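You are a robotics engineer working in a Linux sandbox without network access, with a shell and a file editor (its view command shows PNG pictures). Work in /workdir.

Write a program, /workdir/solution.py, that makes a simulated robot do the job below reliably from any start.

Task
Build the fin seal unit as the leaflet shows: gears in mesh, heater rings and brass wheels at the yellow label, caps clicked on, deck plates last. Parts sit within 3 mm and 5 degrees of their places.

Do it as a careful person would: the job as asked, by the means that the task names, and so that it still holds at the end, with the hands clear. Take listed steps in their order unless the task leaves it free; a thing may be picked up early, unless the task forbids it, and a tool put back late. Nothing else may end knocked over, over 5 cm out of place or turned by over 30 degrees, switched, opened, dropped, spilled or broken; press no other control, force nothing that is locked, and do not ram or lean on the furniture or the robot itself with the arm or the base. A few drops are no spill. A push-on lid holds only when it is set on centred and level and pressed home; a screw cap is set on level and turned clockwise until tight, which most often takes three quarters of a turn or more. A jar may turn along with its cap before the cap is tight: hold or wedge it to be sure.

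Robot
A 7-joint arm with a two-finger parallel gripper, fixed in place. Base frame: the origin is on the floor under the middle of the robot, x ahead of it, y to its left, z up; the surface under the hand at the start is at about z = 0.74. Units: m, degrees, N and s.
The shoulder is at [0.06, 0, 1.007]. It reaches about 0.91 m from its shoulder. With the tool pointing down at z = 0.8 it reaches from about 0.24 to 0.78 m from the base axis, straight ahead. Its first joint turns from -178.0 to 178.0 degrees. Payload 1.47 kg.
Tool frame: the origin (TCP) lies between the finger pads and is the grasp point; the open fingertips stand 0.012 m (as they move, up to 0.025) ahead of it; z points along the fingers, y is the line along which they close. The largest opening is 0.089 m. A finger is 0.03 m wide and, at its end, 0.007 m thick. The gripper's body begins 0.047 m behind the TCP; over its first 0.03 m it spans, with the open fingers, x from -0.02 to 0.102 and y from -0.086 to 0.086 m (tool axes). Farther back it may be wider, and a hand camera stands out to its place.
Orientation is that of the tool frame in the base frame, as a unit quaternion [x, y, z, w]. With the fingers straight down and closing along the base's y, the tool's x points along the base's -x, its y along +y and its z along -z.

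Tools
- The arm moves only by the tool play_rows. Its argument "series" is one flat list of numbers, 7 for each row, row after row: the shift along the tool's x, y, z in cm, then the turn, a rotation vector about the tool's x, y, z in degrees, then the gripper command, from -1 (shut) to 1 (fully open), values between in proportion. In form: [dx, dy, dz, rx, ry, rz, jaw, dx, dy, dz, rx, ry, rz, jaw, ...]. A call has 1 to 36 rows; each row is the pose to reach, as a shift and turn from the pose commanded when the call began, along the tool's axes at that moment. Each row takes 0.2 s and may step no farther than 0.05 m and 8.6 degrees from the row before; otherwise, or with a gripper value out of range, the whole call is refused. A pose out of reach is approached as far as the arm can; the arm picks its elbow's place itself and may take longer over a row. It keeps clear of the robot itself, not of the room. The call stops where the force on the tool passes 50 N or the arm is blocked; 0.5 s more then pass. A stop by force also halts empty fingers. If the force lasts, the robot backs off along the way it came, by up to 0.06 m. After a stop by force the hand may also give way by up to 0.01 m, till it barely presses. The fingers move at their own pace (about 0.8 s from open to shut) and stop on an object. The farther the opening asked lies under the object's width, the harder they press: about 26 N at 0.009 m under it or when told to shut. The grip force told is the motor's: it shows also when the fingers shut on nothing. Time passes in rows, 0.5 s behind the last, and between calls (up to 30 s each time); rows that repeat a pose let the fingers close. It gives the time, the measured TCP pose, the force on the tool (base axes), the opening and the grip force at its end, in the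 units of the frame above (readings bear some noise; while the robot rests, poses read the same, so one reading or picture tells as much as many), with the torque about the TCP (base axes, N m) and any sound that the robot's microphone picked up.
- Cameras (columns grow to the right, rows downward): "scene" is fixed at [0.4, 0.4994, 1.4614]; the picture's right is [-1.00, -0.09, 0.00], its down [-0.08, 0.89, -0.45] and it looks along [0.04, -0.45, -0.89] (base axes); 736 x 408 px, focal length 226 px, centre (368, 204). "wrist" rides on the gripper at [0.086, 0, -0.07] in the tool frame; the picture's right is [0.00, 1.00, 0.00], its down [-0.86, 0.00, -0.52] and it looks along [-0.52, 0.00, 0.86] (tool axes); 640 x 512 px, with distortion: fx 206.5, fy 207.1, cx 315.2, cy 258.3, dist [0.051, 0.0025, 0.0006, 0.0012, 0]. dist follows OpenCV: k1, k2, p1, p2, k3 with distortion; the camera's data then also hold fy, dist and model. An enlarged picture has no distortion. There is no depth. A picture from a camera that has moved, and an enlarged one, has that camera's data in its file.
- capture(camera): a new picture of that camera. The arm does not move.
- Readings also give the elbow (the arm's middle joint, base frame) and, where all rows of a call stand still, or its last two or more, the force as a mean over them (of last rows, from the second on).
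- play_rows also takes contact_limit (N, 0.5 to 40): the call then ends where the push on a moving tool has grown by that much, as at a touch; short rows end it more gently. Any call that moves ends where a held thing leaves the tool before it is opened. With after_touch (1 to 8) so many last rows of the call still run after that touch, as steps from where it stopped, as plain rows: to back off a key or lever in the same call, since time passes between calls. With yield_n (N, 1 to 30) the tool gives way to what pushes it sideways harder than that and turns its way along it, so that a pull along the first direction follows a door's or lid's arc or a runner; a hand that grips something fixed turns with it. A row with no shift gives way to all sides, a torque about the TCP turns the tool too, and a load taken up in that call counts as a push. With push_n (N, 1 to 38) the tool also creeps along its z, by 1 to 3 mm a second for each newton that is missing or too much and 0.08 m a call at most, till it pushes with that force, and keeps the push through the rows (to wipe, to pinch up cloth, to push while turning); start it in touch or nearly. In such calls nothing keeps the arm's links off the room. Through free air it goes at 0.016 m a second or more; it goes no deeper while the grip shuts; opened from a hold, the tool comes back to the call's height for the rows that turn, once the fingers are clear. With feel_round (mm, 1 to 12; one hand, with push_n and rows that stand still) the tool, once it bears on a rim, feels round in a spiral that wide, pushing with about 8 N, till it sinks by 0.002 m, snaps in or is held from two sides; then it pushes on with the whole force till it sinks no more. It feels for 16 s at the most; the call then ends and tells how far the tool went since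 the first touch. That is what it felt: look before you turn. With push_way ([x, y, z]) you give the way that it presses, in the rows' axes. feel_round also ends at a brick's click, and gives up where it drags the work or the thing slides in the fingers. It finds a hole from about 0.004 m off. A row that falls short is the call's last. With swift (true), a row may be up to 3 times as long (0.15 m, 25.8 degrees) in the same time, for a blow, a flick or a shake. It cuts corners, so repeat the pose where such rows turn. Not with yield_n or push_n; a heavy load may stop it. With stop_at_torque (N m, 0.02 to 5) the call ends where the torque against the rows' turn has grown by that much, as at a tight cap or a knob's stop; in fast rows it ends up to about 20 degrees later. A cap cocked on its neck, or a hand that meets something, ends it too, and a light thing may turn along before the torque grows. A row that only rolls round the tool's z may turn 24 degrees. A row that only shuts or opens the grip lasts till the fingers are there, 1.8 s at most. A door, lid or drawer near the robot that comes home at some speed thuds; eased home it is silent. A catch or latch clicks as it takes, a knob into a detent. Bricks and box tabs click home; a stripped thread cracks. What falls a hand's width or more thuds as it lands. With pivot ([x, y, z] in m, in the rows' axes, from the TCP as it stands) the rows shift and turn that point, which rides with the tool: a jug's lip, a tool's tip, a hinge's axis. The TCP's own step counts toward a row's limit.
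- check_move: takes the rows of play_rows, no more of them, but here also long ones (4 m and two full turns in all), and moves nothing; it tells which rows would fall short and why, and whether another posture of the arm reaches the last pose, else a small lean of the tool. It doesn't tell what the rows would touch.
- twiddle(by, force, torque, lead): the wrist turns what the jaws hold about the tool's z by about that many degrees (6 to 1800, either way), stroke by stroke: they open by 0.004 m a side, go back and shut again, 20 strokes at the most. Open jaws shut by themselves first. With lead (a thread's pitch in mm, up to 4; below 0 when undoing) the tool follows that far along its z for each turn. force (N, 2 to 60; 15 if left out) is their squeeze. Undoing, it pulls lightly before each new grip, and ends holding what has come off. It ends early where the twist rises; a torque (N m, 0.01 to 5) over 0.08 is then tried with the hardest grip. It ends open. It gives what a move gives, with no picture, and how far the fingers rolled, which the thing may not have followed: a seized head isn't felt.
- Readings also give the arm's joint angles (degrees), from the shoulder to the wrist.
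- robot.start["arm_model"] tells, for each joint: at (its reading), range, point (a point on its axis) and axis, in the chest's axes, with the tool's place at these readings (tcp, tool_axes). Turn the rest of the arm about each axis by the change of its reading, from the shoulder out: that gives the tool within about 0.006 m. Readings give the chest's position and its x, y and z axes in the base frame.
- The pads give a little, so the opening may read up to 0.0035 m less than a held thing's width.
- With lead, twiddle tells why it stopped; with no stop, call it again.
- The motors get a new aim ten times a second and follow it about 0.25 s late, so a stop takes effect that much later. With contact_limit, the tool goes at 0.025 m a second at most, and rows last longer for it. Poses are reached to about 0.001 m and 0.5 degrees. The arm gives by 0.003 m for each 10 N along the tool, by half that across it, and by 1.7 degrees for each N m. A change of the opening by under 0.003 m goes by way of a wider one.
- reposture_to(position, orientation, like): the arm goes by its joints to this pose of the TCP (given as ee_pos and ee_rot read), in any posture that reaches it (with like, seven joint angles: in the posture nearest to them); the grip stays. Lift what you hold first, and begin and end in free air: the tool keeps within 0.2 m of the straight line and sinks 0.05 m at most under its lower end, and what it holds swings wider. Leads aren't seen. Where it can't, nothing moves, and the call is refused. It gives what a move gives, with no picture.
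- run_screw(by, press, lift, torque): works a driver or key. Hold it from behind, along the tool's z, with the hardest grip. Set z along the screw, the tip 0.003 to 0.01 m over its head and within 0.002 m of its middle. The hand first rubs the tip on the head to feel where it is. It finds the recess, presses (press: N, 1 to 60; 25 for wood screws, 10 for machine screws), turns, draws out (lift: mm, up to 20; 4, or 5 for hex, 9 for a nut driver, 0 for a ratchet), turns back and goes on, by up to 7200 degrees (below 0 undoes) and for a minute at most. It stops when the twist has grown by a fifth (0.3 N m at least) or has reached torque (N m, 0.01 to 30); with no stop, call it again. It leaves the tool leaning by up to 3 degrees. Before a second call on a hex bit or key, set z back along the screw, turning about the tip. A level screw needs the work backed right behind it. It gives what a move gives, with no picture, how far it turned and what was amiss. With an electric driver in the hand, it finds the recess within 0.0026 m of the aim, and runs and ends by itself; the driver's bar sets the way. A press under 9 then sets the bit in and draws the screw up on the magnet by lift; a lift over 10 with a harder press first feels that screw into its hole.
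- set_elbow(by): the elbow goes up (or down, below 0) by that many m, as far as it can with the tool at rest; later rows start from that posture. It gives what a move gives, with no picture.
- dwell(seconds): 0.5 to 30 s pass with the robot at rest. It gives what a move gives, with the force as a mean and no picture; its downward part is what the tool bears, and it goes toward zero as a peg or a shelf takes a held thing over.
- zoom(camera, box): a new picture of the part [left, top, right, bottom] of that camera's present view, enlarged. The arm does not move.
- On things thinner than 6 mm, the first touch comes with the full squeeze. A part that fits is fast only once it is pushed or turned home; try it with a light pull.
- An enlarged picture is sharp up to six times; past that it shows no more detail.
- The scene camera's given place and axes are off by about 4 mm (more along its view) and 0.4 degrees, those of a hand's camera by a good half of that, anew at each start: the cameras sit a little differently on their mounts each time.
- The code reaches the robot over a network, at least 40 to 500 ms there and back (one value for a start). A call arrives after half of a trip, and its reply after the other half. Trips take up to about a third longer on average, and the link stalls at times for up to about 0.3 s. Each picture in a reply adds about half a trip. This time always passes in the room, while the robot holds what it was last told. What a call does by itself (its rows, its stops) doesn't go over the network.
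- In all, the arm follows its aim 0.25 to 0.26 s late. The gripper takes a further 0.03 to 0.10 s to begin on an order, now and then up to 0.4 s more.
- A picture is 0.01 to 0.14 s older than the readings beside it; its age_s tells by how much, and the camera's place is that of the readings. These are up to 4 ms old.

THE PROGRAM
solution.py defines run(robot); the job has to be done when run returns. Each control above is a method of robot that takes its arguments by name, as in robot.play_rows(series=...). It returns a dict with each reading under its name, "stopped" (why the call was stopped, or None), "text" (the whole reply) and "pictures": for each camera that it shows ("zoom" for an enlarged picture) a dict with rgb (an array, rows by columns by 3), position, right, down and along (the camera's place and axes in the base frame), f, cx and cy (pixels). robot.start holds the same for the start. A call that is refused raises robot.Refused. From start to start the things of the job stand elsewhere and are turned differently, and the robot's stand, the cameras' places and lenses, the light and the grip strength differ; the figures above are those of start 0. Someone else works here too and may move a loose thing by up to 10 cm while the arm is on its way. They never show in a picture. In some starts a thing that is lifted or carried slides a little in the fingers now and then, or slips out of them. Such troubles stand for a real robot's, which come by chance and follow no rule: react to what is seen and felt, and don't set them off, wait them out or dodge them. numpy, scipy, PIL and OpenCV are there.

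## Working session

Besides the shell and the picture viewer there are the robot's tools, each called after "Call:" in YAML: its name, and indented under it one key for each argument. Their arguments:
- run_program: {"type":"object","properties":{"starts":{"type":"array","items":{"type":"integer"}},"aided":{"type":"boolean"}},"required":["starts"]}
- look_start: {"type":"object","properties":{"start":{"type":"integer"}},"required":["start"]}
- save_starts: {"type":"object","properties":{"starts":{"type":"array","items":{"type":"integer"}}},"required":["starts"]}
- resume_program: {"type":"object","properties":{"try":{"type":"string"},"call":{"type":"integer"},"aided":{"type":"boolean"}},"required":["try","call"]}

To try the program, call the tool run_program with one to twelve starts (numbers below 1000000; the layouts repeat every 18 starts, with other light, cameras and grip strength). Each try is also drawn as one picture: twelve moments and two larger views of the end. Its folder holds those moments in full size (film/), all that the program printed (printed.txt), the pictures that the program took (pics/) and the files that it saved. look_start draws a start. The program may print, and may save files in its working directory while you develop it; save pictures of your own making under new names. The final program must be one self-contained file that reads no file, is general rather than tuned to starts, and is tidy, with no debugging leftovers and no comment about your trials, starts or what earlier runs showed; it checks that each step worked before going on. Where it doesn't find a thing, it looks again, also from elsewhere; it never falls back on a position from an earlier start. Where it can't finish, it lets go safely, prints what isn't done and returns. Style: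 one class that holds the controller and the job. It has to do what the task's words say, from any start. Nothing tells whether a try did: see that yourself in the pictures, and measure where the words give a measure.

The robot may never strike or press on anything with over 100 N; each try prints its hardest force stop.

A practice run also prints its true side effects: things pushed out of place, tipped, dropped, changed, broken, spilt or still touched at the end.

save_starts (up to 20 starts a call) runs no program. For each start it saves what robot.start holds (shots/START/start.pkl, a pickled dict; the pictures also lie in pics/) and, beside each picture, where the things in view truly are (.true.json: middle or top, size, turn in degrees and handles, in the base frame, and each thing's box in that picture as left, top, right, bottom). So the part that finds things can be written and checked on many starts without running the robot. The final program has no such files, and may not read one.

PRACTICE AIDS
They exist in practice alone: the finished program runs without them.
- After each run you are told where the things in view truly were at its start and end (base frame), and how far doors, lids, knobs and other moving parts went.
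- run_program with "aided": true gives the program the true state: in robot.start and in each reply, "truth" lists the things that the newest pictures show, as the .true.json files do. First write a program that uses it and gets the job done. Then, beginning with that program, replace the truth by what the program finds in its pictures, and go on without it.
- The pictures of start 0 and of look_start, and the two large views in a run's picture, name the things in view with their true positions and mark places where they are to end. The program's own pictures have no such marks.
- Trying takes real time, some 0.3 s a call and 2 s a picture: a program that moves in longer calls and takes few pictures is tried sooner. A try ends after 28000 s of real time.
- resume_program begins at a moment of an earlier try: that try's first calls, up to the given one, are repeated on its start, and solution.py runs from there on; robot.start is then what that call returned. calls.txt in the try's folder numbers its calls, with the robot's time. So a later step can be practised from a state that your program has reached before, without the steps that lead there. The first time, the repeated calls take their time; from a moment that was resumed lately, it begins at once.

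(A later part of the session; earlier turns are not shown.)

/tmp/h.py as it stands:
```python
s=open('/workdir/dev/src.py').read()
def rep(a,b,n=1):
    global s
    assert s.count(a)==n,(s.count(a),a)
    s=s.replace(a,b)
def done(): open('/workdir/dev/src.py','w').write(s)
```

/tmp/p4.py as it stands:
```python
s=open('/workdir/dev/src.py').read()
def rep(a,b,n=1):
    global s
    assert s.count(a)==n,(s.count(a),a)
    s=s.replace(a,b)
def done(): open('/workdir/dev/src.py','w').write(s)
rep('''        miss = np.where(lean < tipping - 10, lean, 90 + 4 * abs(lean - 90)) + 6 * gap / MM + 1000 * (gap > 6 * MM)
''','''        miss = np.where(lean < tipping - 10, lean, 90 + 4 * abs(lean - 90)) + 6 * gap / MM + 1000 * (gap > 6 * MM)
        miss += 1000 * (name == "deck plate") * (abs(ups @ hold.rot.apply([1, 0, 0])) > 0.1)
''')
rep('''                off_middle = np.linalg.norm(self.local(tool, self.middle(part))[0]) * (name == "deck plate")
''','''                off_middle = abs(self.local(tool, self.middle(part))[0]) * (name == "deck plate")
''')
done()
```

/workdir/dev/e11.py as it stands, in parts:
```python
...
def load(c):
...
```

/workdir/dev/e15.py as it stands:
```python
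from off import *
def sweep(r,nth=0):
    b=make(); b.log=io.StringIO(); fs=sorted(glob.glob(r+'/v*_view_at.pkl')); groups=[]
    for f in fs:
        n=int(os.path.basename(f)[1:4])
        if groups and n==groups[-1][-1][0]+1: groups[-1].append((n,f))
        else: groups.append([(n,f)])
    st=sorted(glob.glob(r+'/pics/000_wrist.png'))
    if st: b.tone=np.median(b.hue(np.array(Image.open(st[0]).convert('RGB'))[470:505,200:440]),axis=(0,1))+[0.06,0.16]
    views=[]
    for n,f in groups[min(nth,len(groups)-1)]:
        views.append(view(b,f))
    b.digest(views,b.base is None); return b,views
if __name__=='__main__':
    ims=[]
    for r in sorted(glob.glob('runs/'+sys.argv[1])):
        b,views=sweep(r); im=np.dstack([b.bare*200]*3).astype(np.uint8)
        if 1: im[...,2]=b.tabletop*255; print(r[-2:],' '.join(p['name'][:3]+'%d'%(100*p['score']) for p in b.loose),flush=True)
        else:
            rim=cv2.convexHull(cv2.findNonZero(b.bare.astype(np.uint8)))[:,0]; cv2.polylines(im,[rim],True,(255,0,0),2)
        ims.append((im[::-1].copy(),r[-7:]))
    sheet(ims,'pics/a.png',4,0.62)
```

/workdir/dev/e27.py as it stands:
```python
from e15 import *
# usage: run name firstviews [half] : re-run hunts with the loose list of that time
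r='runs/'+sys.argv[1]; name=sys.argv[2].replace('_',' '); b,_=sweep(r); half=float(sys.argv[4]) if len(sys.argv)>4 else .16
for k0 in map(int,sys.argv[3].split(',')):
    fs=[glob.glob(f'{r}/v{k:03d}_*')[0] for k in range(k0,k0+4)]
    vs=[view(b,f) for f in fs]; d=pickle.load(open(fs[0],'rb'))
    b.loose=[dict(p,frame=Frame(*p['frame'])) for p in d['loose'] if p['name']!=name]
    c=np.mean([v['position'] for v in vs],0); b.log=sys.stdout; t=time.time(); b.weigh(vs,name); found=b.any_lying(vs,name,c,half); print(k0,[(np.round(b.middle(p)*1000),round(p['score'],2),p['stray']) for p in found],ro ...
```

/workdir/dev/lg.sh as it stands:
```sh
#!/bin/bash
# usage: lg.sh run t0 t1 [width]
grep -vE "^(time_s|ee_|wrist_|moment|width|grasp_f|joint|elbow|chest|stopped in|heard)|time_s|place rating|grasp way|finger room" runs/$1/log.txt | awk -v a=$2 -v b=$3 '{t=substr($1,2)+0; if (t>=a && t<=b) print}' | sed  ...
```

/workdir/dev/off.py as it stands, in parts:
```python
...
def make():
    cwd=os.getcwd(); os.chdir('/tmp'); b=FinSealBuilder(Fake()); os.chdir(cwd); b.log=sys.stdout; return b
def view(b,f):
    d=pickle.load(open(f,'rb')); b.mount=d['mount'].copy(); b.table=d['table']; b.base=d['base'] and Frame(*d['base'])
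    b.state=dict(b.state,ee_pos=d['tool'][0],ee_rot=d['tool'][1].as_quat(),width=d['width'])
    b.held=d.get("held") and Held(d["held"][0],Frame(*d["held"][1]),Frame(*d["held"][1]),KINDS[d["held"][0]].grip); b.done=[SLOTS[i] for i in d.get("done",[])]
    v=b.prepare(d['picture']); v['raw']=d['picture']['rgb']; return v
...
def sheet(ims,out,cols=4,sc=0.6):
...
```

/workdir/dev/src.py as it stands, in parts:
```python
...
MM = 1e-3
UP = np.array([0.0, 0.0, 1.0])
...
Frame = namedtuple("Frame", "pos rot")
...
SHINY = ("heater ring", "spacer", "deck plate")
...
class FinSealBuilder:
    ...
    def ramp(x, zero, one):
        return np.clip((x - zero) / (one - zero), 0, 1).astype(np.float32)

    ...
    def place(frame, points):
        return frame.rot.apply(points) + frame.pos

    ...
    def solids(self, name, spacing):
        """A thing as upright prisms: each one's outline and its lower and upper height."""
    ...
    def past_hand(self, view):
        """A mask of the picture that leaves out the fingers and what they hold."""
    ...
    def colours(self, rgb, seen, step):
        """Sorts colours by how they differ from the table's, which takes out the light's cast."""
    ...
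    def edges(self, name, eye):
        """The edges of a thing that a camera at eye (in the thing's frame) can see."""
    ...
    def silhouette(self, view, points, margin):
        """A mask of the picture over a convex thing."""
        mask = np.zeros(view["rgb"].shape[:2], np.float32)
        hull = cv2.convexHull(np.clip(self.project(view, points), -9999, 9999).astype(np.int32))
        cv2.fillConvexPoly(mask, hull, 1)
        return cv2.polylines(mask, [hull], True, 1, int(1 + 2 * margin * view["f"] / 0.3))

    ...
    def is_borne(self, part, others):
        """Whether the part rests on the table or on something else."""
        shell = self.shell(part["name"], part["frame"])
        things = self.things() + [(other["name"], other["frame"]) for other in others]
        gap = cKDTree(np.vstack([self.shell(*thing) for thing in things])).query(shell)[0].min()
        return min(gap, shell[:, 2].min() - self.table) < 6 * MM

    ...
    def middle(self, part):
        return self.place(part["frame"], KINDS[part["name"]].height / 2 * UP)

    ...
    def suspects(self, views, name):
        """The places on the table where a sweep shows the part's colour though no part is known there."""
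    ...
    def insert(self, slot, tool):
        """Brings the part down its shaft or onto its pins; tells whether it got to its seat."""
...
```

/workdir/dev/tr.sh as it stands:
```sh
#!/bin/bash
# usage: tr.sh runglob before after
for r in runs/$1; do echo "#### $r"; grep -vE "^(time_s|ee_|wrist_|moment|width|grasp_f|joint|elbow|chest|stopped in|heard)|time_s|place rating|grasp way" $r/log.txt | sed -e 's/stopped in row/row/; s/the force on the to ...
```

Call:
run_program:
  starts: [1018,1019,1023,1025,1026,1027]
  aided: true

```text
start 1018: the program ran to its end; ended at 2259 s after 1173 calls; force stops 0; side effects: none; picture: runs/022_start1018/film.png
truly, at the start (base frame, m): fin seal base middle [0.639, -0.012, 0.783], turned 82.0 degrees; steel gear middle [0.416, 0.196, 0.749], turned 106.0 degrees; plain spacer middle [0.386, 0.274, 0.747], turned 20.0 degrees; green pulling wheel middle [0.406, -0.27, 0.746], turned -47.0 degrees; steel gear middle [0.462, 0.408, 0.749], turned -105.0 degrees; plain spacer middle [0.501, 0.245, 0.747], turned -143.0 degrees; green pulling wheel middle [0.527, -0.197, 0.746], turned -79.0 degrees; steel gear middle [0.571, 0.195, 0.749], turned 66.0 degrees; heater ring middle [0.386, -0.422, 0.747], turned -122.0 degrees; brass sealing wheel middle [0.458, -0.357, 0.746], turned 72.0 degrees; steel gear middle [0.599, 0.35, 0.749], turned 30.0 degrees; heater ring middle [0.533, -0.398, 0.747], turned -73.0 degrees; brass sealing wheel middle [0.607, -0.358, 0.746], turned -22.0 degrees; nylon idler gear middle [0.648, 0.169, 0.749], turned 91.0 degrees; deck plate middle [0.383, -0.007, 0.75], turned -94.0 degrees; deck plate middle [0.49, -0.009, 0.75], turned -92.0 degrees
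truly, at the end (base frame, m): fin seal base middle [0.639, -0.012, 0.783], turned 82.0 degrees; steel gear middle [0.657, -0.06, 0.766], turned -170.0 degrees; green pulling wheel middle [0.607, -0.052, 0.796], turned 51.0 degrees; steel gear middle [0.608, -0.052, 0.766], turned -17.0 degrees; green pulling wheel middle [0.657, -0.06, 0.796], turned -62.0 degrees; steel gear middle [0.67, 0.029, 0.766], turned 172.0 degrees; brass sealing wheel middle [0.62, 0.037, 0.796], turned 178.0 degrees; steel gear middle [0.621, 0.037, 0.766], turned 37.0 degrees; brass sealing wheel middle [0.67, 0.029, 0.796], turned 60.0 degrees; nylon idler gear middle [0.614, -0.008, 0.766], turned 80.0 degrees; deck plate middle [0.383, -0.007, 0.75], turned -94.0 degrees; deck plate middle [0.49, -0.009, 0.75], turned -92.0 degrees; shaft cap middle [0.67, 0.029, 0.81], turned 132.0 degrees; shaft cap middle [0.657, -0.06, 0.81], turned 162.0 degrees; shaft cap middle [0.62, 0.037, 0.81], turned -92.0 degrees
Attempt 1: the steel gear does not lie as it was seen.
Attempt 1: dropped on purpose.
Attempt 1: dropped on purpose.
Attempt 1: dropped on purpose.
Attempt 1: dropped on purpose.
Attempt 1: dropped on purpose.
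Attempt 1: no cap was found.
Attempt 2: no cap was found.
Attempt 3: no cap was found.
Attempt 4: no cap was found.
Attempt 5: no cap was found.
Attempt 6: no cap was found.
Attempt 7: no cap was found.
Attempt 8: no cap was found.
Attempt 9: no cap was found.
Attempt 10: no cap was found.
Not fitted: cap, deck plate, deck plate

start 1019: the program ran to its end; ended at 2028 s after 1010 calls; force stops 0; side effects: none; picture: runs/022_start1019/film.png
truly, at the start (base frame, m): fin seal base middle [0.622, -0.109, 0.783], turned -92.0 degrees; steel gear middle [0.382, 0.099, 0.749], turned -29.0 degrees; plain spacer middle [0.422, 0.239, 0.747], turned 28.0 degrees; green pulling wheel middle [0.461, -0.291, 0.746], turned -19.0 degrees; steel gear middle [0.335, 0.218, 0.749], turned -50.0 degrees; plain spacer middle [0.766, 0.226, 0.747], turned -6.0 degrees; green pulling wheel middle [0.53, -0.288, 0.746], turned -92.0 degrees; steel gear middle [0.558, 0.076, 0.749], turned -79.0 degrees; heater ring middle [0.421, -0.524, 0.747], turned -89.0 degrees; brass sealing wheel middle [0.375, -0.346, 0.746], turned -39.0 degrees; steel gear middle [0.557, 0.182, 0.749], turned -72.0 degrees; heater ring middle [0.549, -0.472, 0.747], turned 81.0 degrees; brass sealing wheel middle [0.466, -0.376, 0.746], turned 49.0 degrees; nylon idler gear middle [0.709, 0.147, 0.749], turned -155.0 degrees; deck plate middle [0.399, -0.114, 0.75], turned -91.0 degrees; deck plate middle [0.475, -0.081, 0.75], turned -88.0 degrees
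truly, at the end (base frame, m): fin seal base middle [0.622, -0.109, 0.783], turned -92.0 degrees; steel gear middle [0.645, -0.155, 0.766], turned -84.0 degrees; green pulling wheel middle [0.649, -0.065, 0.796], turned 108.0 degrees; steel gear middle [0.598, -0.063, 0.766], turned -132.0 degrees; green pulling wheel middle [0.598, -0.063, 0.796], turned -110.0 degrees; steel gear middle [0.649, -0.065, 0.766], turned -65.0 degrees; brass sealing wheel middle [0.595, -0.153, 0.796], turned 136.0 degrees; steel gear middle [0.595, -0.153, 0.766], turned -56.0 degrees; brass sealing wheel middle [0.644, -0.155, 0.796], turned 21.0 degrees; nylon idler gear middle [0.647, -0.11, 0.766], turned -159.0 degrees; deck plate middle [0.594, -0.108, 0.83], turned 87.0 degrees; deck plate middle [0.65, -0.11, 0.83], turned -92.0 degrees
Attempt 1: dropped on purpose.
Attempt 1: dropped on purpose.
Attempt 1: dropped on purpose.
Attempt 1: dropped on purpose.
Attempt 1: dropped on purpose.
Attempt 1: dropped on purpose.
Attempt 2: the way was cut short.
Attempt 1: dropped on purpose.
Attempt 1: dropped on purpose.
Attempt 1: dropped on purpose.
The fin seal unit is built.

start 1023: the program ran to its end; ended at 2208 s after 1070 calls; force stops 0; side effects: none; picture: runs/022_start1023/film.png
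truly, at the start (base frame, m): fin seal base middle [0.613, -0.035, 0.783], turned -94.0 degrees; steel gear middle [0.419, 0.159, 0.749], turned -6.0 degrees; plain spacer middle [0.786, 0.305, 0.747], turned 60.0 degrees; green pulling wheel middle [0.493, -0.338, 0.746], turned 162.0 degrees; steel gear middle [0.411, 0.312, 0.749], turned -6.0 degrees; plain spacer middle [0.369, 0.239, 0.747], turned 36.0 degrees; green pulling wheel middle [0.579, -0.244, 0.746], turned -22.0 degrees; steel gear middle [0.517, 0.152, 0.749], turned -81.0 degrees; heater ring middle [0.575, -0.39, 0.747], turned -34.0 degrees; brass sealing wheel middle [0.402, -0.351, 0.746], turned -93.0 degrees; steel gear middle [0.549, 0.263, 0.749], turned 4.0 degrees; heater ring middle [0.698, -0.48, 0.747], turned 119.0 degrees; brass sealing wheel middle [0.654, -0.396, 0.746], turned -68.0 degrees; nylon idler gear middle [0.768, 0.123, 0.749], turned 24.0 degrees; deck plate middle [0.385, -0.015, 0.75], turned -94.0 degrees; deck plate middle [0.473, -0.066, 0.75], turned -91.0 degrees
truly, at the end (base frame, m): fin seal base middle [0.613, -0.035, 0.783], turned -94.0 degrees; steel gear middle [0.635, -0.082, 0.766], turned 26.0 degrees; green pulling wheel middle [0.592, 0.011, 0.796], turned -93.0 degrees; steel gear middle [0.642, 0.008, 0.766], turned 170.0 degrees; green pulling wheel middle [0.642, 0.008, 0.796], turned 67.0 degrees; steel gear middle [0.585, -0.078, 0.766], turned 64.0 degrees; heater ring middle [0.635, -0.082, 0.783], turned 48.0 degrees; brass sealing wheel middle [0.585, -0.078, 0.796], turned -108.0 degrees; steel gear middle [0.592, 0.011, 0.766], turned -170.0 degrees; brass sealing wheel middle [0.635, -0.082, 0.796], turned 167.0 degrees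; nylon idler gear middle [0.638, -0.037, 0.766], turned 16.0 degrees; deck plate middle [0.586, -0.033, 0.83], turned 85.0 degrees; deck plate middle [0.641, -0.037, 0.83], turned -94.0 degrees
Attempt 1: dropped on purpose.
Attempt 1: the steel gear slipped out of the fingers.
Attempt 1: dropped on purpose.
Attempt 1: dropped on purpose.
Attempt 1: the brass wheel slipped out of the fingers.
Attempt 1: dropped on purpose.
Attempt 1: dropped on purpose.
Attempt 1: dropped on purpose.
Attempt 1: dropped on purpose.
Attempt 2: the fingers met something beside the cap.
Attempt 1: dropped on purpose.
Attempt 1: dropped on purpose.
Attempt 2: the cap lies upside down.
The fin seal unit is built.

start 1025: the program ran to its end; ended at 1643 s after 777 calls; force stops 0; side effects: none; picture: runs/022_start1025/film.png
truly, at the start (base frame, m): fin seal base middle [0.671, -0.163, 0.783], turned -94.0 degrees; steel gear middle [0.41, 0.114, 0.749], turned 147.0 degrees; plain spacer middle [0.647, 0.275, 0.747], turned -92.0 degrees; green pulling wheel middle [0.417, -0.253, 0.746], turned 90.0 degrees; steel gear middle [0.445, 0.244, 0.749], turned 6.0 degrees; plain spacer middle [0.375, 0.257, 0.747], turned 70.0 degrees; green pulling wheel middle [0.529, -0.283, 0.746], turned -23.0 degrees; steel gear middle [0.59, 0.057, 0.749], turned -103.0 degrees; heater ring middle [0.503, -0.514, 0.747], turned 20.0 degrees; brass sealing wheel middle [0.396, -0.41, 0.746], turned -29.0 degrees; steel gear middle [0.538, 0.198, 0.749], turned -120.0 degrees; heater ring middle [0.644, -0.544, 0.747], turned -155.0 degrees; brass sealing wheel middle [0.549, -0.384, 0.746], turned 46.0 degrees; nylon idler gear middle [0.71, 0.082, 0.749], turned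 -109.0 degrees; deck plate middle [0.379, -0.083, 0.75], turned -88.0 degrees; deck plate middle [0.508, -0.093, 0.75], turned -91.0 degrees
truly, at the end (base frame, m): fin seal base middle [0.671, -0.163, 0.783], turned -94.0 degrees; steel gear middle [0.643, -0.207, 0.766], turned 94.0 degrees; green pulling wheel middle [0.698, -0.12, 0.796], turned 51.0 degrees; steel gear middle [0.649, -0.117, 0.766], turned -57.0 degrees; green pulling wheel middle [0.648, -0.117, 0.796], turned -35.0 degrees; steel gear middle [0.693, -0.21, 0.766], turned -71.0 degrees; brass sealing wheel middle [0.693, -0.21, 0.796], turned -57.0 degrees; steel gear middle [0.698, -0.12, 0.766], turned -139.0 degrees; heater ring middle [0.643, -0.207, 0.783], turned -106.0 degrees; brass sealing wheel middle [0.643, -0.207, 0.796], turned 75.0 degrees; nylon idler gear middle [0.696, -0.165, 0.766], turned -113.0 degrees; deck plate middle [0.643, -0.161, 0.83], turned 86.0 degrees; deck plate middle [0.698, -0.165, 0.83], turned -94.0 degrees
Attempt 1: the steel gear slipped out of the fingers.
Attempt 1: the steel gear does not lie as it was seen.
Attempt 1: dropped on purpose.
Attempt 1: dropped on purpose.
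Attempt 1: dropped on purpose.
Attempt 2: the fingers cannot get at the cap.
Attempt 3: something stands over the cap.
Attempt 1: something stands over the cap.
Attempt 1: something stands over the cap.
Attempt 2: something stands over the cap.
Attempt 3: the hand met something.
The fin seal unit is built.

start 1026: the program ran to its end; ended at 3868 s after 1103 calls; force stops 0; side effects: none; picture: runs/022_start1026/film.png
truly, at the start (base frame, m): fin seal base middle [0.611, 0.106, 0.783], turned 92.0 degrees; steel gear middle [0.435, 0.3, 0.749], turned -90.0 degrees; plain spacer middle [0.514, 0.64, 0.747], turned -48.0 degrees; green pulling wheel middle [0.508, -0.161, 0.746], turned 45.0 degrees; steel gear middle [0.36, 0.308, 0.749], turned 96.0 degrees; plain spacer middle [0.378, 0.385, 0.747], turned 127.0 degrees; green pulling wheel middle [0.484, -0.077, 0.746], turned 20.0 degrees; steel gear middle [0.552, 0.301, 0.749], turned 168.0 degrees; heater ring middle [0.531, -0.416, 0.747], turned 105.0 degrees; brass sealing wheel middle [0.4, -0.195, 0.746], turned 85.0 degrees; steel gear middle [0.538, 0.409, 0.749], turned -45.0 degrees; heater ring middle [0.601, -0.184, 0.747], turned 82.0 degrees; brass sealing wheel middle [0.603, -0.112, 0.746], turned 139.0 degrees; nylon idler gear middle [0.69, 0.287, 0.749], turned -78.0 degrees; deck plate middle [0.393, 0.115, 0.75], turned -81.0 degrees; deck plate middle [0.476, 0.1, 0.75], turned -90.0 degrees
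truly, at the end (base frame, m): fin seal base middle [0.611, 0.106, 0.783], turned 92.0 degrees; steel gear middle [0.635, 0.152, 0.766], turned 110.0 degrees; plain spacer middle [0.514, 0.64, 0.747], turned -48.0 degrees; green pulling wheel middle [0.508, -0.161, 0.746], turned 45.0 degrees; steel gear middle [0.585, 0.151, 0.766], turned -7.0 degrees; plain spacer middle [0.378, 0.385, 0.747], turned 127.0 degrees; green pulling wheel middle [0.484, -0.077, 0.746], turned 20.0 degrees; steel gear middle [0.587, 0.061, 0.766], turned 101.0 degrees; heater ring middle [0.531, -0.416, 0.747], turned 105.0 degrees; brass sealing wheel middle [0.4, -0.195, 0.746], turned 85.0 degrees; steel gear middle [0.637, 0.062, 0.766], turned -34.0 degrees; heater ring middle [0.601, -0.184, 0.747], turned 82.0 degrees; brass sealing wheel middle [0.603, -0.112, 0.746], turned 139.0 degrees; nylon idler gear middle [0.452, 0.43, 0.762], turned -131.0 degrees; deck plate middle [0.393, 0.115, 0.75], turned -81.0 degrees; deck plate middle [0.473, 0.1, 0.75], turned -90.0 degrees
Attempt 1: dropped on purpose.
Attempt 1: dropped on purpose.
Attempt 1: dropped on purpose.
Attempt 2: the idler is not where it was seen.
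Attempt 3: no idler was found.
Attempt 4: no idler was found.
Attempt 5: no idler was found.
Attempt 6: no idler was found.
Attempt 7: no idler was found.
Attempt 8: no idler was found.
Attempt 9: no idler was found.
Attempt 10: no idler was found.
Not fitted: idler, heater ring, heater ring, spacer, spacer, brass wheel, brass wheel, green wheel, green wheel, cap, cap, cap, cap, deck plate, deck plate

start 1027: the program ran to its end; ended at 1578 s after 768 calls; force stops 0; side effects: none; picture: runs/022_start1027/film.png
truly, at the start (base frame, m): fin seal base middle [0.6, -0.05, 0.783], turned -90.0 degrees; steel gear middle [0.439, 0.155, 0.749], turned -126.0 degrees; plain spacer middle [0.558, 0.366, 0.747], turned 157.0 degrees; green pulling wheel middle [0.431, -0.213, 0.746], turned 178.0 degrees; steel gear middle [0.432, 0.255, 0.749], turned -91.0 degrees; plain spacer middle [0.708, 0.202, 0.747], turned -45.0 degrees; green pulling wheel middle [0.553, -0.255, 0.746], turned -165.0 degrees; steel gear middle [0.552, 0.135, 0.749], turned 80.0 degrees; heater ring middle [0.381, -0.454, 0.747], turned 171.0 degrees; brass sealing wheel middle [0.412, -0.317, 0.746], turned -90.0 degrees; steel gear middle [0.535, 0.242, 0.749], turned -169.0 degrees; heater ring middle [0.448, -0.491, 0.747], turned -88.0 degrees; brass sealing wheel middle [0.567, -0.331, 0.746], turned -107.0 degrees; nylon idler gear middle [0.718, 0.096, 0.749], turned 115.0 degrees; deck plate middle [0.387, -0.05, 0.75], turned -88.0 degrees; deck plate middle [0.476, -0.05, 0.75], turned -90.0 degrees
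truly, at the end (base frame, m): fin seal base middle [0.6, -0.05, 0.783], turned -90.0 degrees; steel gear middle [0.575, -0.005, 0.766], turned -108.0 degrees; green pulling wheel middle [0.625, -0.005, 0.796], turned -80.0 degrees; steel gear middle [0.625, -0.095, 0.766], turned -81.0 degrees; green pulling wheel middle [0.575, -0.005, 0.796], turned -96.0 degrees; steel gear middle [0.575, -0.095, 0.766], turned 179.0 degrees; heater ring middle [0.625, -0.095, 0.783], turned 161.0 degrees; brass sealing wheel middle [0.575, -0.095, 0.796], turned -100.0 degrees; steel gear middle [0.625, -0.005, 0.766], turned 117.0 degrees; brass sealing wheel middle [0.625, -0.095, 0.796], turned -143.0 degrees; nylon idler gear middle [0.625, -0.05, 0.766], turned 113.0 degrees; deck plate middle [0.572, -0.05, 0.83], turned 90.0 degrees; deck plate middle [0.628, -0.05, 0.83], turned -90.0 degrees
Attempt 1: dropped on purpose.
Attempt 1: dropped on purpose.
Attempt 1: the steel gear slipped out of the fingers.
Attempt 1: dropped on purpose.
Attempt 1: dropped on purpose.
Attempt 1: dropped on purpose.
Attempt 1: dropped on purpose.
Attempt 1: dropped on purpose.
Attempt 1: dropped on purpose.
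The fin seal unit is built.
```

```bash
cd /workdir; echo 1018; grep -n "DROP" runs/022_start1018/log.txt | tail -2 | cut -c1-100; t=$(grep "DROP" runs/022_start1018/log.txt | tail -1 | sed 's/\[\([0-9]*\)s.*/\1/'); dev/lg.sh 022_start1018 $t $((t+230)) 140 | grep -vE "posture|base |hold|sight" | head -50; echo 1026;  t=$(grep "DROP" runs/022_start1026/log.txt | tail -1 | sed 's/\[\([0-9]*\)s.*/\1/'); dev/lg.sh 022_start1026 $t $((t+330)) 140 | grep -vE "posture|base |hold|sight" | head -50
```

```text
1018
329:[855s p131] DROP cap False [183.14   1.   140.  ] thud
383:[953s p148] DROP cap True [-86.99 -49.36 140.  ] thud
[953s p148] DROP cap True [-86.99 -49.36 140.  ] thud
[953s p148] TROUBLE dropped on purpose
[953s p148] == Slot(name='cap', xy=(-0.045, -0.025), z=0.063, turn=0) 1
[954s p148]    mend [26.5, 37.2, -41.9, 89.7, 26.9, 63.8, 144.2]
[968s p152] lying cap 0.31699654 0.001 0.261 [ 827.17 -125.77  750.87] lean 177.967 True
[968s p152]    mend [-39.3, 28.9, 44.3, 83.3, -20.5, 76.0, -119.1]
[980s p153] seated 0.241 [ 0.1   0.94 -0.14]
[1006s p164] map [('deck ', 0.91, 489, -9), ('deck ', 0.84, 382, -7), ('cap', 0.99, 766, 361)]
[1006s p164] suspects [[   0.57  831.9  -124.1   749.88]]
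[1055s p175] map [('deck ', 0.91, 489, -9), ('deck ', 0.87, 383, -7), ('cap', 0.99, 766, 361), ('space', 0.7, 699, -187)]
[1055s p175] suspects []
[1092s p177] measured cap 0.86 [767.94 361.96 738.88] 0.0 moved [0.33 0.21 0.  ]
[1092s p177] bore -0.343
[1096s p177] gripped 0.022 27.5 [-0.2, 0.6, -0.3] [0.0, 0.0, 0.01] [-0.05 -1.04 -0.03]
[1107s p177]    stopped: row 5: touch heard None F [0.0, 0.1, 0.7] [666.9 307.2 771.2] [-2.6, 50.8, 30.4, 91.5, 7.3, 27.2, -68.5]
[1107s p177] put down [667.68 310.48 738.89] lean 0.203 gap 0.0 left [ 1.88  1.88 -0.01] [-2.6, 50.8, 30.4, 91.5, 7.3, 27.2, -68.5]
[1119s p180] measured cap 0.931 [667.09 309.13 738.88] 0.0 moved [ 0.46 -0.89  0.  ]
[1119s p180] bore -0.394
[1123s p180] gripped 0.022 28.3 [0.1, 1.2, 0.2] [0.0, -0.01, 0.02] [-0.06  0.41  0.56]
[1132s p182] over [-0.23 -0.49  0.2 ] [-27.6, 34.9, 27.2, 93.5, -18.7, 55.7, -144.6]
[1134s p182]    stopped: row 1: touch heard None F [0.6, -0.3, 1.3] [656.9 -59.3 832.3] [-27.4, 35.9, 26.8, 93.9, -19.2, 54.4, -144.3]
[1134s p182]   down [-0.04  0.42 -1.7 ] [0.6, -0.3, 1.3] [-0.02, -0.02, 0.03]
[1134s p182]    stopped: None heard snap F [-4.0, 0.2, 10.6] [657.3 -59.8 831.1] [-27.4, 36.1, 26.7, 94.0, -19.4, 54.1, -144.2]
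[1134s p182]   press [-45.08 -25.72  92.22] [-4.0, 0.2, 10.6] True
[1137s p183] seated 0.828 [ 0.   -0.13  1.52]
[1137s p183] == Slot(name='cap', xy=(-0.045, 0.025), z=0.063, turn=0) 0
[1164s p194] map [('deck ', 0.91, 489, -9), ('deck ', 0.87, 384, -7)]
[1164s p194] suspects [[   0.45  831.9  -128.1   749.88]]
1026
[587s p68] DROP idler True [ 24.67   3.25 140.  ] None
[587s p68] TROUBLE dropped on purpose
[587s p68] == Slot(name='idler', xy=(0.0, 0.025), z=0.017, turn=0) 1
[604s p72] lying idler 0.7659941 0.741 0.343 [604.93 184.29 771.97] lean 130.725 True
[604s p72] lying idler 0.62129885 0.244 0.219 [533.89  16.52 754.88] lean 97.105 True
[604s p72] lying idler 0.53396565 0.312 0.055 [717.1    3.01 752.69] lean 123.395 True
[604s p72] lying idler 0.51516664 0.107 0.163 [535.17 -16.86 758.07] lean 103.722 True
[626s p73] seated 0.277 [ 0.26  0.65 -0.14]
[642s p77] lying idler 0.8129622 0.678 0.391 [604.91 184.55 770.65] lean 132.918 True
[642s p77] lying idler 0.31916693 -0.104 0.177 [552.25 240.39 758.45] lean 101.625 True
[642s p77] lying idler 0.30946687 -0.002 0.146 [658.85 246.73 782.7 ] lean 102.834 True
[642s p77] pinch 1936 -149.153 room 0.532 width 0.044 turn -103.246 x,y up [-0.   10.93] miss, gap [94.36  0.  ]
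[642s p77] way out [-2.6 -1.5  2. ] 0.018 (np.int64(0), np.float64(0.002104332585478652)) straight 0.039 (np.int64(17), np.float64(0.0021742
[686s p77] at stray [-0.05 -0.49 -0.89] [21.0, 40.4, -4.8, 86.8, 6.0, 63.8, 99.1]
[689s p78] gripped 0.044 28.0 [0.2, -0.6, -0.3] [-0.02, -0.03, -0.02] [-0.06 -0.43 -0.67]
[706s p78]    stopped: row 5: touch heard None F [0.3, -0.8, 0.1] [440.2 439.  782.2] [67.3, 45.4, -4.5, 89.0, -43.5, 67.7, 130.9]
[706s p78] put down [444.36 435.18 761.38] lean 89.036 gap 0.0 left [0.57 0.23 0.04] [67.3, 45.4, -4.5, 89.0, -43.5, 67.7, 130.9]
[727s p83] lying idler 0.45154673 -0.079 0.361 [451.84 429.93 761.45] lean 90.055 True
[727s p83] lying idler 0.31590462 0.163 -0.001 [362.   419.04 752.31] lean 17.08 True
[727s p83] TROUBLE the idler is not where it was seen
[727s p83] == Slot(name='idler', xy=(0.0, 0.025), z=0.017, turn=0) 2
[748s p83]    mend [14.5, 23.2, 41.8, 97.2, -16.7, 65.8, -121.6]
[766s p87] lying idler 0.4127311 0.028 0.085 [444.69 418.06 756.78] lean 134.48 True
[766s p87] lying idler 0.3294607 0.062 0.051 [477.75 474.29 753.63] lean 108.949 True
[766s p87] lying idler 0.32406232 0.006 0.168 [379.06 265.54 758.71] lean 135.253 True
[766s p87]    mend [78.6, 16.9, -40.1, 96.5, 11.3, 70.8, 123.6]
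[792s p88] seated 0.254 [-0.58  0.75 -0.31]
[808s p92] lying idler 0.57472664 0.259 0.183 [512.52 -24.93 755.29] lean 88.956 True
[808s p92] lying idler 0.5632926 0.407 0.036 [717.92   1.15 752.53] lean 119.618 True
[808s p92] lying idler 0.5276208 0.155 0.224 [534.06  25.79 754.78] lean 95.887 True
[808s p92] lying idler 0.45905456 0.096 0.203 [465.82 -20.21 758.43] lean 57.068 True
[851s p98] map [('deck ', 0.89, 476, 100), ('deck ', 0.88, 393, 115), ('brass', 1.0, 402, -195), ('brass', 0.99, 604, -112), ('green', 0.98,
[851s p98] suspects [[  0.53 548.   -63.9  750.32]
[886s p102] lying idler 0.5238074 0.093 0.122 [ 620.98 -139.86  753.45] lean 109.059 True
[886s p102] lying idler 0.45633915 -0.038 0.173 [581.21 -16.88 820.11] lean 127.585 True
[886s p102] lying idler 0.43553588 0.223 0.018 [543.32 -87.7  752.37] lean 116.966 True
[886s p102] lying idler 0.42746124 0.087 0.163 [505.73 -15.76 829.68] lean 108.988 True
[914s p103]    mend [-5.1, -27.2, 43.2, 137.4, 20.1, 64.3, -147.7]
```

```bash
cd /workdir && python3 - <<'E'
import sys; sys.path.insert(0,'dev')
from off import *
fs=[glob.glob(f'runs/022_start1018/v{k:03d}_*')[0] for k in range(149,153)]+[glob.glob(f'runs/022_start1026/v{k:03d}_*')[0] for k in range(80,88)]
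sheet([(pickle.load(open(f,'rb'))['picture']['rgb'],f[-22:-4]) for f in fs],'pics/a.png',4,0.55)
E
```

```text
(no output)
```

View /workdir/pics/a.png

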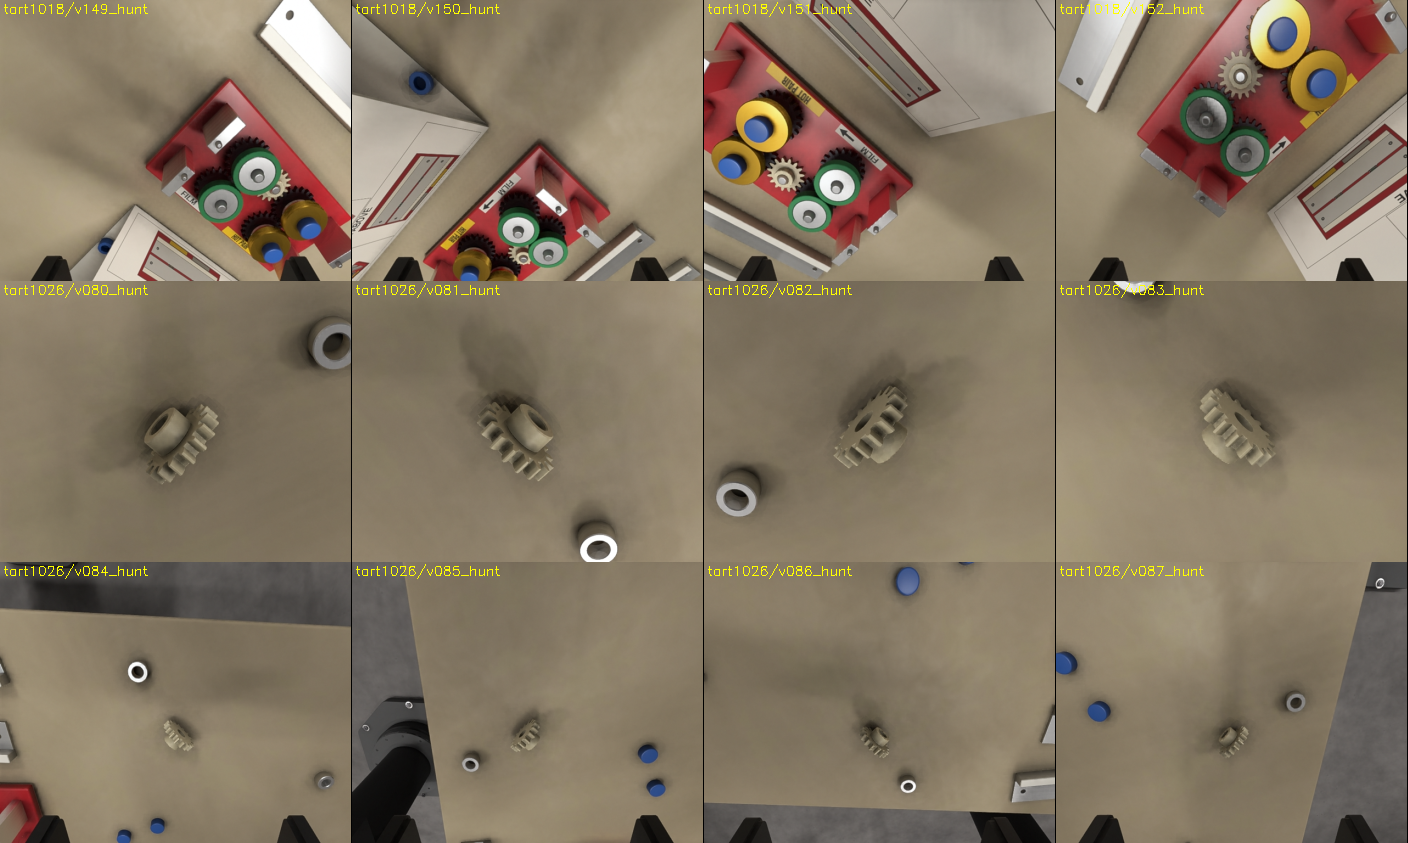

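```bash
cd /workdir && cat > dev/e30.py <<'E'
from e15 import *
b=make(); ims=[]
for r,k in [('022_start1026',80),('022_start1026',86),('022_start1026',70),('022_start1026',96),('021_start68',None),('021_start75',None)]:
    f=glob.glob(f'runs/{r}/v{k:03d}_*')[0] if k else [f for f in sorted(glob.glob(f'runs/{r}/v*_hunt.pkl'))][1]
    v=view(b,f); b.tone=pickle.load(open(f,'rb'))['tone']
    maps=b.colours(v['rgb'],b.past_hand(v)>0.5,0.3/v['f'])
    tan=np.maximum(maps['table'],maps['idler'])
    rough=np.sqrt(v['slopes'][...,0]+v['slopes'][...,2])*cv2.erode(np.float32(tan>0.3),np.ones((7,7)))
    t=cv2.GaussianBlur(rough,(0,0),2*MM*v['f']/0.3); print(r,k,round(v['f']),np.round(np.percentile(t[tan>0.5],[50,90,99,99.9,100]),4))
    g=lambda x:(np.dstack([np.clip(x,0,1)]*3)*255).astype(np.uint8)
    ims+=[v['raw'],g(maps['idler']),g(t/0.03)]
sheet(ims,'pics/a.png',6,0.4)
E
python3 dev/e30.py
```

```text
022_start1026 80 1035 [0.0021 0.0064 0.0356 0.0505 0.0574]
022_start1026 86 488 [0.0023 0.0044 0.0327 0.0526 0.0764]
022_start1026 70 486 [0.0029 0.0136 0.0371 0.0475 0.0708]
022_start1026 96 311 [0.0026 0.0093 0.0281 0.0455 0.0792]
021_start68 None 484 [0.0029 0.0097 0.0341 0.0593 0.0756]
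021_start75 None 489 [0.0025 0.0059 0.0287 0.0554 0.0755]
```

View /workdir/pics/a.png

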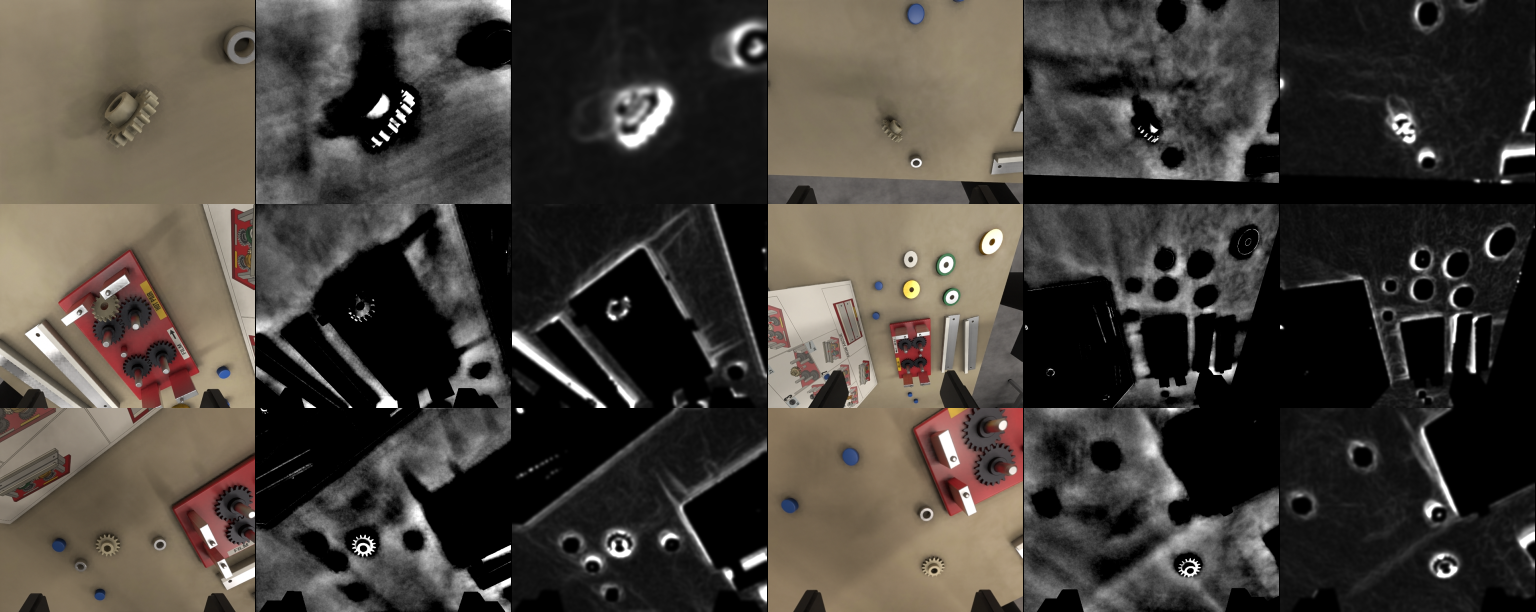

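```bash
cd /workdir && cat /tmp/h.py - > /tmp/p4.py <<'E'
rep('''        like, shiny = maps[name], name in SHINY
''','''        like, shiny = self.idler_map(view, maps, things) if name == "idler" else maps[name], name in SHINY
''')
rep('''        for thing, frame in things:
            for outline, low, high in self.solids(thing, 4 * MM):
                points = self.place(frame, np.vstack([outline[:, :3] + z * UP for z in (low, high)]))
                mask = self.silhouette(view, points, 1.5 * MM)
                if thing == "base" and not low:
                    like = np.maximum(like, (name == "idler") * maps["table"] * self.silhouette(view, points, 0))
                elif thing == "steel gear" and shiny:
                    explained = np.maximum(explained, mask * cv2.dilate(maps[thing], np.ones((5, 5))))
                elif thing == name or shiny or (maps[name] * mask).sum() > 0.2 * mask.sum():
                    explained = np.maximum(explained, mask)
''','''        for thing, points in self.prisms(things)[1:]:
            mask = self.silhouette(view, points, 1.5 * MM)
            if thing == "steel gear" and shiny:
                explained = np.maximum(explained, mask * cv2.dilate(maps[thing], np.ones((5, 5))))
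            elif thing == name or shiny or (maps[name] * mask).sum() > 0.2 * mask.sum():
                explained = np.maximum(explained, mask)
''')
rep('''    def evidence(self, view, name, things):''','''    def prisms(self, things):
        """The name and the corners of each prism of the things; the base's plate comes first."""
        return [(name, self.place(frame, np.vstack([outline[:, :3] + z * UP for z in heights])))
                for name, frame in things for outline, *heights in self.solids(name, 4 * MM)]

    def idler_map(self, view, maps, things):
        """The idler has the table's colour: it shows against the base, and elsewhere by its many edges."""
        tan, prisms = np.maximum(maps["table"], maps["idler"]), self.prisms(things)
        rough = np.sqrt(view["slopes"][..., 0] + view["slopes"][..., 2]) * cv2.erode(np.float32(tan > 0.3), np.ones((7, 7)))
        for _, points in prisms:
            rough *= 1 - self.silhouette(view, points, 5 * MM)
        rough = self.ramp(cv2.GaussianBlur(rough, (0, 0), 2.5 * MM * view["f"] / 0.3), 0.008, 0.02)
        return np.maximum(rough, tan * self.silhouette(view, prisms[0][1], 0))

    def evidence(self, view, name, things):''')
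done()
E
python3 /tmp/p4.py; grep -l "lying idler" runs/0{16,18,20,21,22}*/log.txt | while read f; do echo $f $(grep "lying idler" $f | sed 's/.* p\([0-9]*\)\].*/\1/' | uniq | head -6 | awk '{printf "%d,", $1-3}'); done
cat > dev/e31.py <<'E'
from e15 import *
r='runs/'+sys.argv[1]; name=sys.argv[2].replace('_',' '); b,_=sweep(r)
k0,k1=map(int,sys.argv[3].split('-'))
fs=[glob.glob(f'{r}/v{k:03d}_*')[0] for k in range(k0,k1+1)]
vs=[view(b,f) for f in fs]; d=pickle.load(open(fs[-1],'rb'))
b.loose=[dict(p,frame=Frame(*p['frame'])) for p in d['loose'] if p['name']!=name]; b.log=sys.stdout
b.suspects(vs,name)
E
(python3 dev/e27.py 022_start1026 idler 69,84 & python3 dev/e27.py 022_start1026 idler 80,74 0.062; wait;  python3 dev/e31.py 022_start1026 idler 93-98) | cut -c1-140
```

```text
runs/016_start57/log.txt 47,
runs/016_start59/log.txt 39,53,
runs/016_start60/log.txt 53,
runs/016_start62/log.txt 40,45,50,
runs/020_start1018/log.txt 50,
runs/020_start1020/log.txt 41,
runs/020_start1023/log.txt 44,48,
runs/021_start68/log.txt 36,
runs/021_start75/log.txt 35,
runs/022_start1026/log.txt 69,74,80,84,89,99,
[0s p0] lying idler 0.7199321 0.575 0.367 [451.99 430.07 762.09] lean 90.063 True
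[0s p0] lying idler 0.767087 0.742 0.335 [605.15 184.08 772.28] lean 129.682 True
80 [(array([452., 430., 762.]), 0.7, np.True_)] 10
[0s p0] lying idler 0.81513494 0.675 0.383 [605.15 184.41 771.05] lean 132.606 True
69 [(array([605., 184., 772.]), 0.68, np.True_)] 9
[0s p0] lying idler 0.82020605 0.753 0.267 [451.77 429.89 762.07] lean 89.741 True
74 [(array([605., 184., 771.]), 0.75, np.True_)] 10
[0s p0] lying idler 0.37124255 0.106 0.16 [452.62 448.54 754.26] lean 104.809 True
84 [(array([452., 430., 762.]), 0.58, np.True_)] 13
[0s p0] suspects [[   0.4   436.2  -184.1   750.32]
 [   0.38  788.2  -168.1   750.32]
 [   0.4   544.2  -160.1   750.32]
 [   0.86  448.2   435.9   750.32]]
```

```bash
cd /workdir && cat /tmp/h.py - > /tmp/p5.py <<'E'
rep('''            if outline > (0.25 + 0.05 * (name in SHINY) if colour > 0.2 else 0.5) and self.is_borne(part, found) and all(
                    np.linalg.norm(self.middle(part) - self.middle(other)) > 0.015 for other in found):
''','''            least = 0.28 + 0.07 * (name in SHINY) - 0.1 * colour if colour > 0.2 else 0.5
            if outline > least and self.is_borne(part, found) and all(
                    np.linalg.norm(self.middle(part) - self.middle(other)) > 0.015 for other in found):
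''')
done()
E
python3 /tmp/p5.py; (for a in "020_start1018 idler 50" "020_start1020 idler 41" "020_start1023 idler 44"; do python3 dev/e27.py $a; done > /tmp/o1 2>&1 & for a in "021_start68 idler 36" "021_start75 idler 35"; do python3 dev/e27.py $a; done > /tmp/o2 2>&1; wait; cat /tmp/o1 /tmp/o2) | cut -c1-140; echo; dev/tr.sh 022_start1025 4 0 150 | grep -vE "lying|mend|posture|seated" | tail -32
```

```text
[0s p0] lying idler 0.6759568 0.212 0.608 [639.84 136.76 748.79] lean 0.631 False
[0s p0] lying idler 0.31149977 -0.078 0.188 [619.31 100.99 799.61] lean 91.621 True
50 [(array([640., 137., 748.]), 1, np.False_)] 18
[0s p0] lying idler 0.69227207 0.204 0.671 [676.27  23.28 750.28] lean 0.668 False
41 [(array([676.,  23., 749.]), 1, np.False_)] 9
[0s p0] lying idler 0.78848433 0.72 0.539 [670.17  21.18 775.2 ] lean 28.321 True
44 [(array([670.,  21., 775.]), 1, np.True_)] 5
[0s p0] lying idler 0.78391635 0.491 0.635 [669.69 130.52 750.21] lean 1.541 False
[0s p0] lying idler 0.4294512 0.093 0.193 [624.1  -13.1  798.55] lean 130.141 True
36 [(array([670., 131., 749.]), 1, np.False_)] 17
[0s p0] lying idler 0.7341441 0.253 0.637 [357.05 373.75 749.97] lean 0.065 False
[0s p0] lying idler 0.3460505 -0.169 0.636 [357.11 373.84 750.18] lean 0.857 False
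35 [(array([357., 374., 748.]), 1, np.False_)] 14

[503s p73] DROP spacer True [-115.22  -45.55  140.  ] thud
[503s p73] TROUBLE dropped on purpose
--
[791s p116] measured cap 0.807 [708.72 221.05 739.84] 0.0 moved [0.68 0.17 0.  ]
[791s p116] bore -0.264
[798s p116] gripped 0.022 22.8 [0.4, 0.0, 0.6] [0.02, -0.02, 0.02] [-0.07  0.38  0.3 ]
[804s p116] DROP cap True [ 45.   -25.01 140.  ] None
[804s p116] TROUBLE dropped on purpose
--
[845s p125] TROUBLE the fingers cannot get at the cap
--
[910s p134] nudge 9.202 room -1.738 [27.64 55.88 35.76] 165.0 0.089 [-12.94 -48.3    0.  ]
[952s p134]    stopped: row 4: touch heard None F [0.1, -0.5, 1.1] [ 724.  -194.1  814.7] [-20.5, 56.0, 8.0, 57.9, -7.5, 66.7, -84.3]
[952s p134] TROUBLE something stands over the cap
--
[1007s p144] == Slot(name='cap', xy=(0.045, 0.025), z=0.063, turn=0) 0
[1019s p148] nudge -1.46 room -1.865 [27.77 55.87 36.09] 165.0 0.089 [-12.94 -48.3    0.  ]
[1055s p148]    stopped: row 4: touch heard None F [-0.3, 0.1, 0.9] [ 723.8 -194.6  814.9] [-21.0, 55.9, 8.7, 58.1, -8.0, 66.6, -84.5]
[1055s p148] TROUBLE something stands over the cap
--
[1199s p171] == Slot(name='cap', xy=(-0.045, 0.025), z=0.063, turn=0) 0
[1211s p175] nudge -1.93 room -4.908 [ 9.98 -9.23 45.89] 165.0 0.03 [-12.94 -48.3    0.  ]
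[1247s p175]    stopped: row 4: touch heard None F [-1.1, 1.3, 2.3] [ 660.9 -172.4  827.2] [-28.7, 39.3, 16.5, 86.5, -12.6, 55.7, -80.0]
[1247s p175] TROUBLE something stands over the cap
--
[1284s p184] nudge -1.879 room -4.938 [  5.91 -23.52  41.66] 345.0 0.06 [-12.94 -48.3    0.  ]
[1325s p184]    stopped: row 4: touch heard None F [-0.5, -0.5, 2.6] [ 649.5 -168.1  821.7] [-8.6, 36.1, -8.9, 91.7, 6.2, 51.6, 88.6]
[1325s p184] TROUBLE something stands over the cap
--
[1362s p193] nudge -4.001 room -3.002 [ 8.84 57.97 38.84] 180.0 0.089 [ -0. -50.   0.]
[1404s p193]    stopped: row 1: touch heard None F [-0.7, 0.5, -0.8] [ 727.5 -176.3  812.6] [-24.2, 57.1, 17.9, 58.0, -16.5, 67.5, -94.2]
[1404s p193] TROUBLE the hand met something
```

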